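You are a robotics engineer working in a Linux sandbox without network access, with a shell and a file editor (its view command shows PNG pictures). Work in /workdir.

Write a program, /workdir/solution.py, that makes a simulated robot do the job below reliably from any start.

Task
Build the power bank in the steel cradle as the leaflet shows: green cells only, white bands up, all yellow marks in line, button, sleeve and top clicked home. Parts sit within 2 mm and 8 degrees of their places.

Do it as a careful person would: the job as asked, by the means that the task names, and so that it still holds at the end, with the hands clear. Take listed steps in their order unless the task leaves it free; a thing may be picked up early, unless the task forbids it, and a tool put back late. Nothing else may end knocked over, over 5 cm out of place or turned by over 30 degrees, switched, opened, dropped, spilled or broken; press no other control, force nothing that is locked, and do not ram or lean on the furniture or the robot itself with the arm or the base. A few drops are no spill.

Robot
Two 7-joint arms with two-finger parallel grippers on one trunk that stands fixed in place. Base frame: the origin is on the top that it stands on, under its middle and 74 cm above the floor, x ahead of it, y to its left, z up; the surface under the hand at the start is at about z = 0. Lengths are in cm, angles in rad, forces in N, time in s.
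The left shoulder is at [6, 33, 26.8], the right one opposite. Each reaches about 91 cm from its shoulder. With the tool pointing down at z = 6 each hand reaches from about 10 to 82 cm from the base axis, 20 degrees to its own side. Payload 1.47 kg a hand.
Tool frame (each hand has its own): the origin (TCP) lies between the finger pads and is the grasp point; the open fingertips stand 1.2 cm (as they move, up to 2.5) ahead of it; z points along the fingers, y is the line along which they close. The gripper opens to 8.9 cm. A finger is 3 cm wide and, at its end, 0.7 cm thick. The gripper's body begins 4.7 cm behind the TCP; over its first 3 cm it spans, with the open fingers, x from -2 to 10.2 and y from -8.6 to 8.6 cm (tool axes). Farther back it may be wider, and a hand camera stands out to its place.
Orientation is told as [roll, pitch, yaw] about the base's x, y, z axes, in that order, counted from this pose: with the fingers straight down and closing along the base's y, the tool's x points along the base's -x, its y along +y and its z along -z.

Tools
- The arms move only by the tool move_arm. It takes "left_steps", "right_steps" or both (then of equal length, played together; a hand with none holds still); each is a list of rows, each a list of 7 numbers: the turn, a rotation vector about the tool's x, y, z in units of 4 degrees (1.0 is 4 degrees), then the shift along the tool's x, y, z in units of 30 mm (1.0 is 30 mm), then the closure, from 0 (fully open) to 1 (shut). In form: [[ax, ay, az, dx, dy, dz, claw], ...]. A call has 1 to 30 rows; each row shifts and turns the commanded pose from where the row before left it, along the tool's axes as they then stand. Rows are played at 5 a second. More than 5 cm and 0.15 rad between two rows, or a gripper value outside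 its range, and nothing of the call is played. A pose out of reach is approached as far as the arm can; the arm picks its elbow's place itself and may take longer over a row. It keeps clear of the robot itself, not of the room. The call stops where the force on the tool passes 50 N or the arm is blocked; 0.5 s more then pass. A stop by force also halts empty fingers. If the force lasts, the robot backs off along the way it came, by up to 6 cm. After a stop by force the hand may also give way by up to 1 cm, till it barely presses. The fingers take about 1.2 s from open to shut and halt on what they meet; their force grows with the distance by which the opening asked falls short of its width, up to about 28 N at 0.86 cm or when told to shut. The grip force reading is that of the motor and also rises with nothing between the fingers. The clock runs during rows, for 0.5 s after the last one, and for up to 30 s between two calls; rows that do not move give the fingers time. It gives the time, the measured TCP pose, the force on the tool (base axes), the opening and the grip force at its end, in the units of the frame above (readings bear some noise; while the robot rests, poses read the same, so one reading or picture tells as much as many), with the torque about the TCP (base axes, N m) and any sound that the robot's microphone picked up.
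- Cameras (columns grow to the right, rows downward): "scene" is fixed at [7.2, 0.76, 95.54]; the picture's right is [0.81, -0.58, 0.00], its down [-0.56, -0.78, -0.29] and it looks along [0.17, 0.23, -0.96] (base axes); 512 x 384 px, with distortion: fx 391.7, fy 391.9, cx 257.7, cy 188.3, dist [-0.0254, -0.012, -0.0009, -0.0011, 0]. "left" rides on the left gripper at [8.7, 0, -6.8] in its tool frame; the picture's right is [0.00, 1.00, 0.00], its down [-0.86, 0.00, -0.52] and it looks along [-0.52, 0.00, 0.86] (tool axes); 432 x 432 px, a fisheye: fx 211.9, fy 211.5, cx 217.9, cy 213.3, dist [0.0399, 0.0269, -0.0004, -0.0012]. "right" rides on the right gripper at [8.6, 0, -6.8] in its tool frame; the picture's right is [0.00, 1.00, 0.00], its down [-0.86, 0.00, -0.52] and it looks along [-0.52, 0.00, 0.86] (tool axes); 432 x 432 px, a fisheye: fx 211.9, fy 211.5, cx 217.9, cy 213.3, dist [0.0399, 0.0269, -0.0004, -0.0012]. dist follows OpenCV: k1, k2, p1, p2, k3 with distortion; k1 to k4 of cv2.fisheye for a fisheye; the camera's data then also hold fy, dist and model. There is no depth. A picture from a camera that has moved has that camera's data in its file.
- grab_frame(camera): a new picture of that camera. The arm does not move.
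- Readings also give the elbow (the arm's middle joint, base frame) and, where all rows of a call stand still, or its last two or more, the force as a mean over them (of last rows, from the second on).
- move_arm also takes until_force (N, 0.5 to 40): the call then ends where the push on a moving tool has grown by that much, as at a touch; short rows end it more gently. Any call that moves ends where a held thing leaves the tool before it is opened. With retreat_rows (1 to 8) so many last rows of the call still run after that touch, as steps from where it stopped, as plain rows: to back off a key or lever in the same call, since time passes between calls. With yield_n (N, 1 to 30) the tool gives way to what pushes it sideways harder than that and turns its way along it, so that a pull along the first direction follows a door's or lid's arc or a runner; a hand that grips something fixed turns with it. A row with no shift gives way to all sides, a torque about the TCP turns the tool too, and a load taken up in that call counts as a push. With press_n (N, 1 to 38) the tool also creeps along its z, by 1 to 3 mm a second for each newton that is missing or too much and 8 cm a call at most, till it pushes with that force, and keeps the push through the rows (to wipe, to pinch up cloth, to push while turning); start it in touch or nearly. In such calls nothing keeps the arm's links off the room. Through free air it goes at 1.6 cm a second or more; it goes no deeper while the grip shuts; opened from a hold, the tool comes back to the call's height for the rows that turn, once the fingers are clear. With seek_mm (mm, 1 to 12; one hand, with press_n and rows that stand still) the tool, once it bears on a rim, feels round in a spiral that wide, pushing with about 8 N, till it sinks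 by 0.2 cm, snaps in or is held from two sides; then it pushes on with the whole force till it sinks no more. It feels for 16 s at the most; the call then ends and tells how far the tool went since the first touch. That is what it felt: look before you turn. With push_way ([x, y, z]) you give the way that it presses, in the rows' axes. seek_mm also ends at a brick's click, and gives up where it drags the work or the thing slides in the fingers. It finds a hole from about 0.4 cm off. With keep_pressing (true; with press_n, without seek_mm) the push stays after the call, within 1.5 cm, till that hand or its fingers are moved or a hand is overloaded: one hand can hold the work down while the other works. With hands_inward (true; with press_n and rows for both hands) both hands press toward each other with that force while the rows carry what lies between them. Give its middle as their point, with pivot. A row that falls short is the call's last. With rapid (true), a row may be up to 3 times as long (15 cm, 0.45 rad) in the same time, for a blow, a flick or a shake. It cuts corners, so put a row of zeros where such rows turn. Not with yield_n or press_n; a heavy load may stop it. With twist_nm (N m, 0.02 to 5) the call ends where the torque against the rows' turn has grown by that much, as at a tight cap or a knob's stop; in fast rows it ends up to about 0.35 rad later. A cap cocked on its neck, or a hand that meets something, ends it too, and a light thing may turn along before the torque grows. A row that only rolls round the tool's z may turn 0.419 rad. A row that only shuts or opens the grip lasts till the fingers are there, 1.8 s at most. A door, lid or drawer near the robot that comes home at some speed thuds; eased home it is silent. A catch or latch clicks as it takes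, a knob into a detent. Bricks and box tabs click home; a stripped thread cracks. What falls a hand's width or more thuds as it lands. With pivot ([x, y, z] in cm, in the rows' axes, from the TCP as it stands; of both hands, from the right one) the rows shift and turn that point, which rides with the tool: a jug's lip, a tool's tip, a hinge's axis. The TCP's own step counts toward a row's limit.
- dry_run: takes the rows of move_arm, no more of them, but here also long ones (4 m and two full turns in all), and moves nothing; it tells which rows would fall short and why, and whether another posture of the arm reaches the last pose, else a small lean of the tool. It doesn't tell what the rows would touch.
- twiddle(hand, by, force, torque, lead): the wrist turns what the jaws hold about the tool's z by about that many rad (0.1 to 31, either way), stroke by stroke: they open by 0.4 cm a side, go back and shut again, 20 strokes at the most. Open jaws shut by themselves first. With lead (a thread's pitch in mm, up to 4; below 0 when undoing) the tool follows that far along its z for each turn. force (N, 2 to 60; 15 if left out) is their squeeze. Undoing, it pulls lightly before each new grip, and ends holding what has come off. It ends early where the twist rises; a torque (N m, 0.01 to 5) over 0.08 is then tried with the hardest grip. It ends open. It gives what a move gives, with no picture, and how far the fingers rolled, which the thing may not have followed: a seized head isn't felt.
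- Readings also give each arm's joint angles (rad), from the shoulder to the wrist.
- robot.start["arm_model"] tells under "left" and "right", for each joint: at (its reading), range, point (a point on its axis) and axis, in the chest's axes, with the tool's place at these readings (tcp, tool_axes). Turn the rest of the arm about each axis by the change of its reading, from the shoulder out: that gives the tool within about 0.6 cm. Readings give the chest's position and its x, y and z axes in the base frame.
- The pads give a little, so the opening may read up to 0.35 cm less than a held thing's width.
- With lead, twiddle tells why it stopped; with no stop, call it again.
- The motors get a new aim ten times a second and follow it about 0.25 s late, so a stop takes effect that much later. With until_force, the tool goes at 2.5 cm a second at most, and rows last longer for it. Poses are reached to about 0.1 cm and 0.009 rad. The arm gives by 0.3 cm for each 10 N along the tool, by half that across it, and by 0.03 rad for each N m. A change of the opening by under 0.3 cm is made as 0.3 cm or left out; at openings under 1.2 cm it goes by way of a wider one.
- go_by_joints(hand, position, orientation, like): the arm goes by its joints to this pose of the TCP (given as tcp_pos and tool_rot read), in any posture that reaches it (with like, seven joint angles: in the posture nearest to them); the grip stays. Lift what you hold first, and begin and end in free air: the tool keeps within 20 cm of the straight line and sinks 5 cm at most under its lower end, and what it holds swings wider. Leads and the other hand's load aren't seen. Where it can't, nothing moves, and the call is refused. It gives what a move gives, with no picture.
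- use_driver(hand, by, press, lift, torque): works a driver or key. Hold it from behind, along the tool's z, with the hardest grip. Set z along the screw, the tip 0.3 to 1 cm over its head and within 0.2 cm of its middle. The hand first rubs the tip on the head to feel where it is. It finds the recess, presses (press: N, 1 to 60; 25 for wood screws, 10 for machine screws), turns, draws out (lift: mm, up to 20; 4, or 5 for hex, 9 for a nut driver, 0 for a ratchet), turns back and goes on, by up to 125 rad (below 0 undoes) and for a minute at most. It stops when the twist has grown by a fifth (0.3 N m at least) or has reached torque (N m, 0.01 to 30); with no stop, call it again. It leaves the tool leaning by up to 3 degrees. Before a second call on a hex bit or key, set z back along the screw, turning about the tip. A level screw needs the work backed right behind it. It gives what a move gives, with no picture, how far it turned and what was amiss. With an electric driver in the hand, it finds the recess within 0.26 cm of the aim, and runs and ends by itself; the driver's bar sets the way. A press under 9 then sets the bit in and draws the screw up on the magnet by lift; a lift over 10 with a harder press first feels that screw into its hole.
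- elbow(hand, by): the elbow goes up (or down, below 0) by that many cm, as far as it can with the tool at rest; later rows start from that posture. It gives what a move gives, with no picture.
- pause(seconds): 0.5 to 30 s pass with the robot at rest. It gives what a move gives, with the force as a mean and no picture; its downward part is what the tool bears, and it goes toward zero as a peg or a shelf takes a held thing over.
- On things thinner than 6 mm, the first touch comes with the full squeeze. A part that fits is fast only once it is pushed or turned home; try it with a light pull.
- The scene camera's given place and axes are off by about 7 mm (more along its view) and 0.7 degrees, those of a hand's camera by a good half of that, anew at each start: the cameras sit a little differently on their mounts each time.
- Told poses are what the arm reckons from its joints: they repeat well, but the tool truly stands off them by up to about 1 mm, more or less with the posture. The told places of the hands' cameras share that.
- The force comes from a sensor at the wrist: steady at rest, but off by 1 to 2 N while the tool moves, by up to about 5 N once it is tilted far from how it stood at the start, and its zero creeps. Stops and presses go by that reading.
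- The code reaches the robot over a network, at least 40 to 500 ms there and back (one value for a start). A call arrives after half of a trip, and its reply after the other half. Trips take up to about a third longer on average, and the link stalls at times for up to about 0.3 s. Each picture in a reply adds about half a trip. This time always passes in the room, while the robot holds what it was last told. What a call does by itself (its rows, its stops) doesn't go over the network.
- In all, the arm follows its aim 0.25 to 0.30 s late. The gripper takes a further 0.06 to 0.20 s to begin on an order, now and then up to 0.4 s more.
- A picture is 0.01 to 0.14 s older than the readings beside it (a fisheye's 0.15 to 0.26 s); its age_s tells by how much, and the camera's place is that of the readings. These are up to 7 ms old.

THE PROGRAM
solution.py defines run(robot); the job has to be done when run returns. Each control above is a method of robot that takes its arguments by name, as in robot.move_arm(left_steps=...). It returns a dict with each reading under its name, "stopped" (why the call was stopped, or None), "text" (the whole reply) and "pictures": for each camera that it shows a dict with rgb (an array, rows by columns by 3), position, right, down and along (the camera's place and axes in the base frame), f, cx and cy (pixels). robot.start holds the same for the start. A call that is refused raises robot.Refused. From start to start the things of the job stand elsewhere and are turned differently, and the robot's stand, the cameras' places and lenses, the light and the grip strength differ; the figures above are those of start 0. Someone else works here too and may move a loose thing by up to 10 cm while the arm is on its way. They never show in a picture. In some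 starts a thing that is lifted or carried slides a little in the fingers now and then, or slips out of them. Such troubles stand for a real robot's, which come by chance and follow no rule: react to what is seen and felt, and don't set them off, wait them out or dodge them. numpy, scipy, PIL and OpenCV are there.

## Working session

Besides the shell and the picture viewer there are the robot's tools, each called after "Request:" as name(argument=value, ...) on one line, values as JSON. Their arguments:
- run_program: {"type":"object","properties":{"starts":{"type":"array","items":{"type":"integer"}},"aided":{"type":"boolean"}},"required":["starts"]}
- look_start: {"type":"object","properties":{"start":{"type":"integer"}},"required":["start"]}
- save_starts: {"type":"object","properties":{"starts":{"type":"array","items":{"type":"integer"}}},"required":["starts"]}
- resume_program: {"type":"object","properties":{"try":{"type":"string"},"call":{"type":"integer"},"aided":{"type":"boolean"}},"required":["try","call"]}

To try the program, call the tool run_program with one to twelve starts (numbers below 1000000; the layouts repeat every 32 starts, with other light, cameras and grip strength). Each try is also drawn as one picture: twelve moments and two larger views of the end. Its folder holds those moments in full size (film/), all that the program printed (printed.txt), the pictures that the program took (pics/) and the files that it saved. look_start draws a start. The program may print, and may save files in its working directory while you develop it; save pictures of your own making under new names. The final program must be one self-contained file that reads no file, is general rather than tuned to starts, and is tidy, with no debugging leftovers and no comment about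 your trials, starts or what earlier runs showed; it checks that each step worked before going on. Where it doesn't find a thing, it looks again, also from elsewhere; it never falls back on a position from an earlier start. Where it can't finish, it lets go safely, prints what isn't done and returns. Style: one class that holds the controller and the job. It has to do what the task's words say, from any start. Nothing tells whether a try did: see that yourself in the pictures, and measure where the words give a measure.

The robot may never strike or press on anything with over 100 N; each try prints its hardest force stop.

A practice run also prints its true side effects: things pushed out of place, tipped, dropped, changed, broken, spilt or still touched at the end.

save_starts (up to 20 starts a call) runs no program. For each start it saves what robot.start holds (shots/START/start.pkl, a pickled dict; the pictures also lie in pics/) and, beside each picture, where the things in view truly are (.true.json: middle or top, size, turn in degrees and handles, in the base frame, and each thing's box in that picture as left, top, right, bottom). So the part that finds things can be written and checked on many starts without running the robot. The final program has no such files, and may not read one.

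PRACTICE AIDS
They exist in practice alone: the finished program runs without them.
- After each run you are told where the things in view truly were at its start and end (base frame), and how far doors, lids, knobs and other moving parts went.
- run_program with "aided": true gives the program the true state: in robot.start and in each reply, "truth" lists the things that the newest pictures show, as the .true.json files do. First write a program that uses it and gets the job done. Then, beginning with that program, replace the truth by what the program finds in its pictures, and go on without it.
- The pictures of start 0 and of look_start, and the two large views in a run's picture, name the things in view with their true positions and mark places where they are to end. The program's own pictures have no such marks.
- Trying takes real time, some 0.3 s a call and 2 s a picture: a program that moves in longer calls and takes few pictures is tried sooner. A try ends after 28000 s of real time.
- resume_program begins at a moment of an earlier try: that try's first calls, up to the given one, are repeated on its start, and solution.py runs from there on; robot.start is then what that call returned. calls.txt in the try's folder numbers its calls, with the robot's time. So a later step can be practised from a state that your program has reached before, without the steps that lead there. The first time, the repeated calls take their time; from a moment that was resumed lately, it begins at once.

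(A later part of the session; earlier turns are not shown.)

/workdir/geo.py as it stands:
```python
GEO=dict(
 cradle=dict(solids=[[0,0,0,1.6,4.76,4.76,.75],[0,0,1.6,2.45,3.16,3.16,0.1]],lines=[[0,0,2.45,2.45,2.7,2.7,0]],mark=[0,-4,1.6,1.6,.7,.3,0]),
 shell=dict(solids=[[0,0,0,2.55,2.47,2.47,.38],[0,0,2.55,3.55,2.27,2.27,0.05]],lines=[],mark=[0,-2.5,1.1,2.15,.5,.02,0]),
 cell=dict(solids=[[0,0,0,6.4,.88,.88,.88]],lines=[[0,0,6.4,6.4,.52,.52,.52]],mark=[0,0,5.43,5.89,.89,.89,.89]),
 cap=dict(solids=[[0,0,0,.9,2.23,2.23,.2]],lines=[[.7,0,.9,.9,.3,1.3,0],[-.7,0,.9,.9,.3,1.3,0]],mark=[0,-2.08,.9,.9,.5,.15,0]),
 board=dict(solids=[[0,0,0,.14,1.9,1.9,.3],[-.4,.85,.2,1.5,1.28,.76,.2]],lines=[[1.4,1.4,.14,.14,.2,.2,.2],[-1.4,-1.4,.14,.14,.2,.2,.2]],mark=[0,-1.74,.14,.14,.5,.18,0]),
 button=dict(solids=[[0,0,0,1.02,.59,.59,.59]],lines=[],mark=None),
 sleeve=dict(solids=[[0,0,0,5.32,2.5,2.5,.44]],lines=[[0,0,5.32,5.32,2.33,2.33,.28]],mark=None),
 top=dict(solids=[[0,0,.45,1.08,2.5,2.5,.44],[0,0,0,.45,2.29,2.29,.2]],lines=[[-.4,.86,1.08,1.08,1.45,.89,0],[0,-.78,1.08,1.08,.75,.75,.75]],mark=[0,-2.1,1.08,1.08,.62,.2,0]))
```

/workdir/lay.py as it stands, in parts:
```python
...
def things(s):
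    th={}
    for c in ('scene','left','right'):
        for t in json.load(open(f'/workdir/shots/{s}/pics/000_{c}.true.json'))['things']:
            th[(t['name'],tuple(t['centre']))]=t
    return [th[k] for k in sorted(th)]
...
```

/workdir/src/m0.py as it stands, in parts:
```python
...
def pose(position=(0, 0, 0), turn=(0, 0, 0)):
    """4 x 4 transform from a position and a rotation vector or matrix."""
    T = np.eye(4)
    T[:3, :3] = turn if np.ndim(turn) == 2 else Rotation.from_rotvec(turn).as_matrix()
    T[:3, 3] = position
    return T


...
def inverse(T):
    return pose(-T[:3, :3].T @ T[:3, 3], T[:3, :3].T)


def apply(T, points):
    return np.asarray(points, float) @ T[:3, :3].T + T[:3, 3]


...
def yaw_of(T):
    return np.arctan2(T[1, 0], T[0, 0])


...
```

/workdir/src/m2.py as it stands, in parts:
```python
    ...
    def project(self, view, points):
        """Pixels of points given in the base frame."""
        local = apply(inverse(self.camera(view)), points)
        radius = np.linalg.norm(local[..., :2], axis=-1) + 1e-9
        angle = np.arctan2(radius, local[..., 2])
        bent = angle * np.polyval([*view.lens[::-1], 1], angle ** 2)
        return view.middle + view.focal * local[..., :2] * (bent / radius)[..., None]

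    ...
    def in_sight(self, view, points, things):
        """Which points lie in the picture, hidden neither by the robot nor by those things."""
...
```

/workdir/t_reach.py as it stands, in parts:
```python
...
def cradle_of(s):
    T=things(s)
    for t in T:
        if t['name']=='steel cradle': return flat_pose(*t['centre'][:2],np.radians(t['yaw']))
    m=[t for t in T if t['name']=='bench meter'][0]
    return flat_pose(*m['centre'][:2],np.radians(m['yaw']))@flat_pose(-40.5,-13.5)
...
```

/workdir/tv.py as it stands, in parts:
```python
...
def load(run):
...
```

```bash
cd /workdir && cat tcol.py; cat ev.py; python3 -c "
import json
print(json.dumps(json.load(open('shots/1/pics/000_left.true.json')),indent=0)[:3500])
"; ls shots/1/pics runs
```

```text
from tv import *
runs=['012_start103','012_start107','012_start111','012_start112','012_start115','012_start122','012_start121','012_start118','010_start110']
C=flat_pose(56.29,31.38,np.radians(-135)); S={}; ims=[]
rng=np.random.default_rng(0)
for r in runs:
    j,V=load(r); V=V[:30]+[v for v in V[30:] if v.tag.endswith('pre')]; calibrate(j,V[:7])
    for v in V:
        if not v.tag.endswith(('survey','pre')): continue
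        G=apply(C,np.c_[rng.uniform(-26,15,600),rng.uniform(-32,13,600),np.zeros(600)]); G=G[j.in_sight(v,G,v.things)]
        px=j.sample(v.rgb,j.project(v,G)); t0=np.median(px,0)
        def feat(c):
            x=np.log((c+8)/(t0+8)); return np.stack([x.mean(-1),x[...,0]-x[...,1],x[...,2]-x[...,1]],-1)
        S.setdefault('table',[]).append(feat(px))
        if v is V[0]:
            print(r,t0); F=feat(v.rgb); ims+= [v.raw,np.clip(np.stack([128+300*F[...,1],128+100*F[...,0],128+400*F[...,2]],-1),0,255).astype(np.uint8)]
        for t in v.things:
            if t.pose[2,3]>.05 or t.tilt: continue
            oth=[o for o in v.things if o is not t]; s=t.kind.solids[0]
            P=apply(t.pose,s.middle+rng.uniform(-.65,.65,(60,3))*s.half); P=P[j.in_sight(v,P,oth)]
            if len(P): S.setdefault(t.kind.name,[]).append(feat(j.sample(v.rgb,j.project(v,P))))
            for m in t.kind.marks:
                P=apply(t.pose,m.middle[None] if t.kind.name!='cell' else np.c_[m.outline,np.full(len(m.outline),5.66)]); P=P[j.in_sight(v,P,v.things)]
                if len(P): S.setdefault(t.kind.name+' mark',[]).append(feat(j.sample(v.rgb,j.project(v,P))))
for k,x in sorted(S.items()):
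    x=np.vstack(x); z=x[:,1]+1j*(x[:,2]-.1); q=[2,10,50,90,98]
    ang=np.degrees(np.angle(z/np.median(z.real)/1 if 0 else z))%360
    print('%-12s'%k,'L',np.percentile(x[:,0],q),'a',np.percentile(x[:,1],q),'b',np.percentile(x[:,2],q),'hue',np.percentile(ang,q).astype(int))
sheet(ims[:12],4)
import sys,re,numpy as np
for run in sys.argv[1:]:
    print('#####',run); last=None; seen=set()
    for l in open(f'runs/{run}/printed.txt'):
        l=l.rstrip().replace("'head pan, tilt:","hp").replace('move_arm','mv').replace('go_by_joints','gbj')
        l=re.sub(r'hp \[[^\]]*\]\',? ?','',l)
        l=re.sub(r"; the commanded pose.*","",l)
        if l.startswith('=='): last=None; cur=l[3:14]; continue
        if '!!' in l:
            k=re.sub(r'^.*?\d+\.\d ','',l).split('tcp')[0]
            if k not in seen: print(l[:170])
            seen.add(k); continue
        if 'PRESS' in l and 'True' in l: print('   snap',cur,l.split()[1],end=';'); continue
        if 'POSTURE' in l or 'setback' in l or 'Trace' in l: print(l[:170]); continue
        m=re.findall(r'\| \[([^\]]*)\] tilt (\d+)',l)
        if re.match(r' +(lift|carry|place|close) ',l):
            v=None
            if m:
                a=np.array([[float(x) for x in p.split()]+[float(t)] for p,t in m]); v=a[np.argmin(np.hypot(a[:,0],a[:,1]))]
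            if 'left the tool' in l or 'heard' in l or (v is not None and last is not None and np.abs(v-last)[:3].max()>0.2): print(cur,last,l.strip()[:200])
            if v is not None: last=v
    print()
{
"time_s": 0.0,
"things": [
{
"name": "black cell shell",
"centre": [
41.9,
46.0,
1.8
],
"size": [
5.0,
5.0,
3.6
],
"yaw": 92.0,
"tilt": 0,
"foot_top_z": [
0.0,
3.6
],
"box": [
186,
154,
217,
187
]
},
{
"name": "green cell",
"centre": [
49.8,
26.6,
3.3
],
"size": [
1.8,
1.8,
6.5
],
"yaw": 129.0,
"tilt": 0,
"foot_top_z": [
0.0,
6.5
],
"box": [
97,
202,
119,
226
]
},
{
"name": "green cell",
"centre": [
54.4,
44.5,
3.3
],
"size": [
1.8,
1.8,
6.5
],
"yaw": 40.0,
"tilt": 0,
"foot_top_z": [
0.0,
6.5
],
"box": [
190,
221,
202,
247
]
},
{
"name": "green cell",
"centre": [
48.1,
40.2,
3.3
],
"size": [
1.8,
1.8,
6.5
],
"yaw": 129.0,
"tilt": 0,
"foot_top_z": [
0.0,
6.5
],
"box": [
163,
194,
179,
219
]
},
{
"name": "green cell",
"centre": [
58.0,
21.0,
3.3
],
"size": [
1.8,
1.8,
6.5
],
"yaw": -137.0,
"tilt": 0,
"foot_top_z": [
0.0,
6.5
],
"box": [
87,
233,
107,
258
]
},
{
"name": "white contact cap",
"centre": [
68.9,
27.9,
0.8
],
"size": [
4.5,
4.5,
1.6
],
"yaw": -46.0,
"tilt": 0,
"foot_top_z": [
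0.0,
1.6
],
"box": [
135,
261,
150,
280
]
},
{
"name": "blue charge board",
"centre": [
39.1,
32.9,
0.8
],
"size": [
3.8,
3.8,
1.5
],
"yaw": -72.0,
"tilt": 0,
"foot_top_z": [
0.0,
1.5
],
"box": [
119,
143,
146,
168
]
},
{
"name": "orange button",
"centre": [
49.3,
44.6,
0.6
],
"size": [
1.2,
1.2,
1.1
],
"yaw": -9.0,
"tilt": 0,
"foot_top_z": [
0.0,
1.1
]
},
{
"name": "teal sleeve",
"centre": [
56.7,
51.6,
2.7
],
"size": [
5.0,
5.0,
5.4
],
"yaw": 134.0,
"tilt": 0,
"foot_top_z": [
0.0,
5.4
],
"box": [
215,
221,
249,
261
]
},
{
"name": "black top cap",
"centre": [
71.0,
42.9,
0.6
],
"size": [
5.0,
5.0,
1.1
],
"yaw": 111.0,
"tilt": 0,
"foot_top_z": [
0.0,
1.1
],
"box": [
182,
270,
207,
288
]
},
{
"name": "wiring chart",
"centre": [
38.9,
-27.6,
14.0
],
"size": [
42.0,
15.5,
27.9
],
"yaw": -135.0,
"tilt": 0,
"foot_top_z": [
0.0,
27.9
],
"box": [
-43,
173,
13,
273
]
},
{
"name": "phone tester",
"centre": [
18.1,
-25.9,
4.7
],
"size": [
11.6,
11.0,
9.3
],
"yaw": -135.0,
"tilt": 0,
"foot_top_z": [
0.0,
9.3
]
},
{
"name": "bench supply",
"centre": [
27.6,
-16.3,
4.0
],
"size": [
11.6,
11.0,
8.0
],
"yaw": -135.0,
"tilt": 0,
"foot_top_z": [
0.0,
8.0
],
"box": [
-39,
110,
-18,
141
]
},
{
"name": "bench meter",
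"centre": [
37.2,
-6.8,
4.0
],
"size": [
11.6,
11.0,
8.0
],
"yaw": -135.0,
"tilt": 0,
"foot_top_z": [
0.0,
8.0
],
"box": [
-44,
124,
18,
208
]
},
{
"name": "steel cradle",
"centre": [
56.3,
31.4,
1.2
],
"size": [
9.6,
9.6,
2.4
],
"yaw": -135.0,
"tilt": 0,
"foot_top_z": [
0.0,
2.4
],
"box": [
112,
206,
169,
258
]
},
{
"name": "wooden cell stand",
"centre": [
41.1,
21.1,
1.1
],
"size": [
4.0,
21.6,
2.2
],
"yaw": -135.0,
"tilt": 0,
"foot_top_z": [
0.0,
2.2
],
"box": [
54,
119,
117,
212
]
}
]
}
runs:
003_start0
004_start0
005_start0
006_start10
007_start10
008_start1
009_start103
009_start107
009_start110
009_start111
009_start112
009_start115
010_start110
011_start110
012_start103
012_start107
012_start111
012_start112
012_start115
012_start118
012_start121
012_start122
013_start118

shots/1/pics:
000_left.json
000_left.png
000_left.true.json
000_right.json
000_right.png
000_right.true.json
000_scene.json
000_scene.png
000_scene.true.json
```

View /workdir/start0/pics/000_left.png

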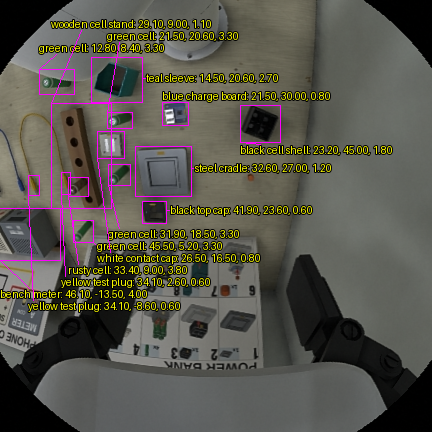

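```bash
cd /workdir && cat > /tmp/a.py <<'E'
from tv import *
from lay import things
import t_reach
for s in range(32):
    C=t_reach.cradle_of(s)
    for t in things(s):
        if 'leaflet' in t['name']: print(s,apply(inverse(C),t['centre']),t['size'],round(t['yaw']-np.degrees(yaw_of(C))),end=' | ')
print()
ims=[]
for r in ('012_start103','012_start115'):
    j,V=load(r)
    for v in V:
        for t in v.things:
            if t.kind.name=='sleeve' and v.tag in('survey','teal sleeve pre','teal sleeve done') and j.in_sight(v,t.pose[None,:3,3],[])[0]:
                e=apply(inverse(t.pose),v.told[:3,3])
                uv=j.project(v,apply(t.pose,[0,0,2.7])); h=int(212*5/np.linalg.norm(e)); z=200/(2*h)
                im=cv2.warpAffine(v.raw,np.array([[z,0,100-z*uv[0]],[0,z,100-z*uv[1]]]),(200,200),flags=cv2.INTER_CUBIC)
                im=(255*(im/255.)**.7).astype(np.uint8)
                cv2.putText(im,str(int(np.degrees(np.arctan2(e[1],e[0])))),(3,15),0,.5,(255,0,0),1); ims.append(im)
a=ims[:14]; a=a+[a[0]*0]*(14-len(a))
top=np.vstack([np.hstack(a[:7]),np.hstack(a[7:])])
j,V=load('012_start112')
b=np.hstack([V[i].raw for i in (2,3,4)]); b=cv2.copyMakeBorder(b,0,0,0,1400-b.shape[1],0)
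cv2.imwrite('v/a.png',np.vstack([top,b])[...,::-1])
E
PYTHONPATH=. python3 /tmp/a.py
```

```text
Traceback (most recent call last):
  File "/tmp/a.py", line 1, in <module>
    from tv import *
  File "/workdir/tv.py", line 4, in <module>
    exec(open('src/m0.py').read()+open('src/m0b.py').read()+'''
    ~~~~^^^^^^^^^^^^^^^^^^^^^^^^^^^^^^^^^^^^^^^^^^^^^^^^^^^^^^^
  File "<string>", line 4, in <module>
ModuleNotFoundError: No module named 'cv2'
```

View /workdir/v/a.png

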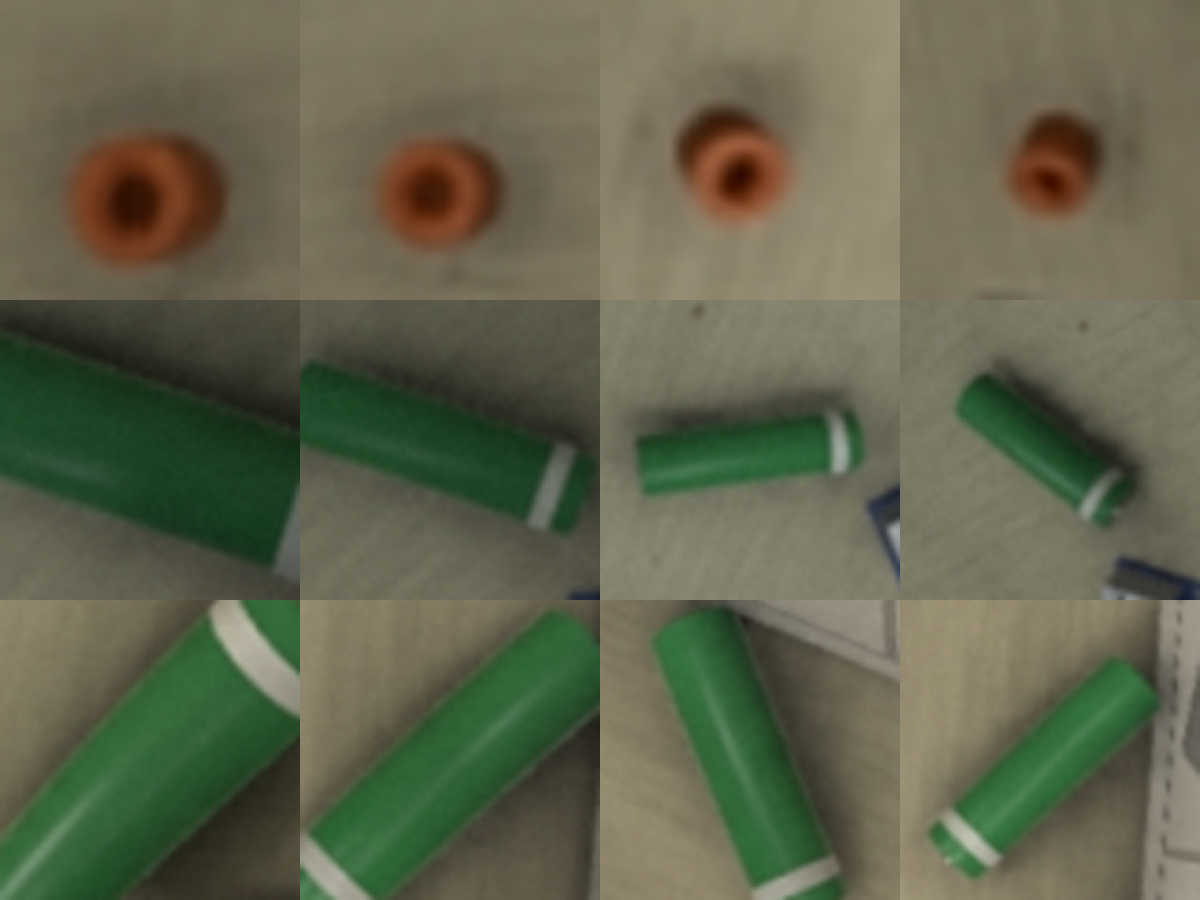

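```bash
cd /workdir && cp /tmp/a.py tmp_a.py && python3 tmp_a.py
```

```text
2 [ 0.  24.9 13.3] [42.0, 19.3, 26.5] 0 | 5 [-3.2 25.  13.3] [42.0, 19.3, 26.5] 2 | 8 [-5.1 24.3 13.3] [42.0, 19.3, 26.5] -1 | 13 [ 0.  24.9 13.3] [42.0, 19.3, 26.5] 0 | 21 [ 5.5 25.4 13.3] [42.0, 19.3, 26.5] 0 | 30 [-1.9 25.  13.3] [42.0, 19.3, 26.5] 1 | 
```

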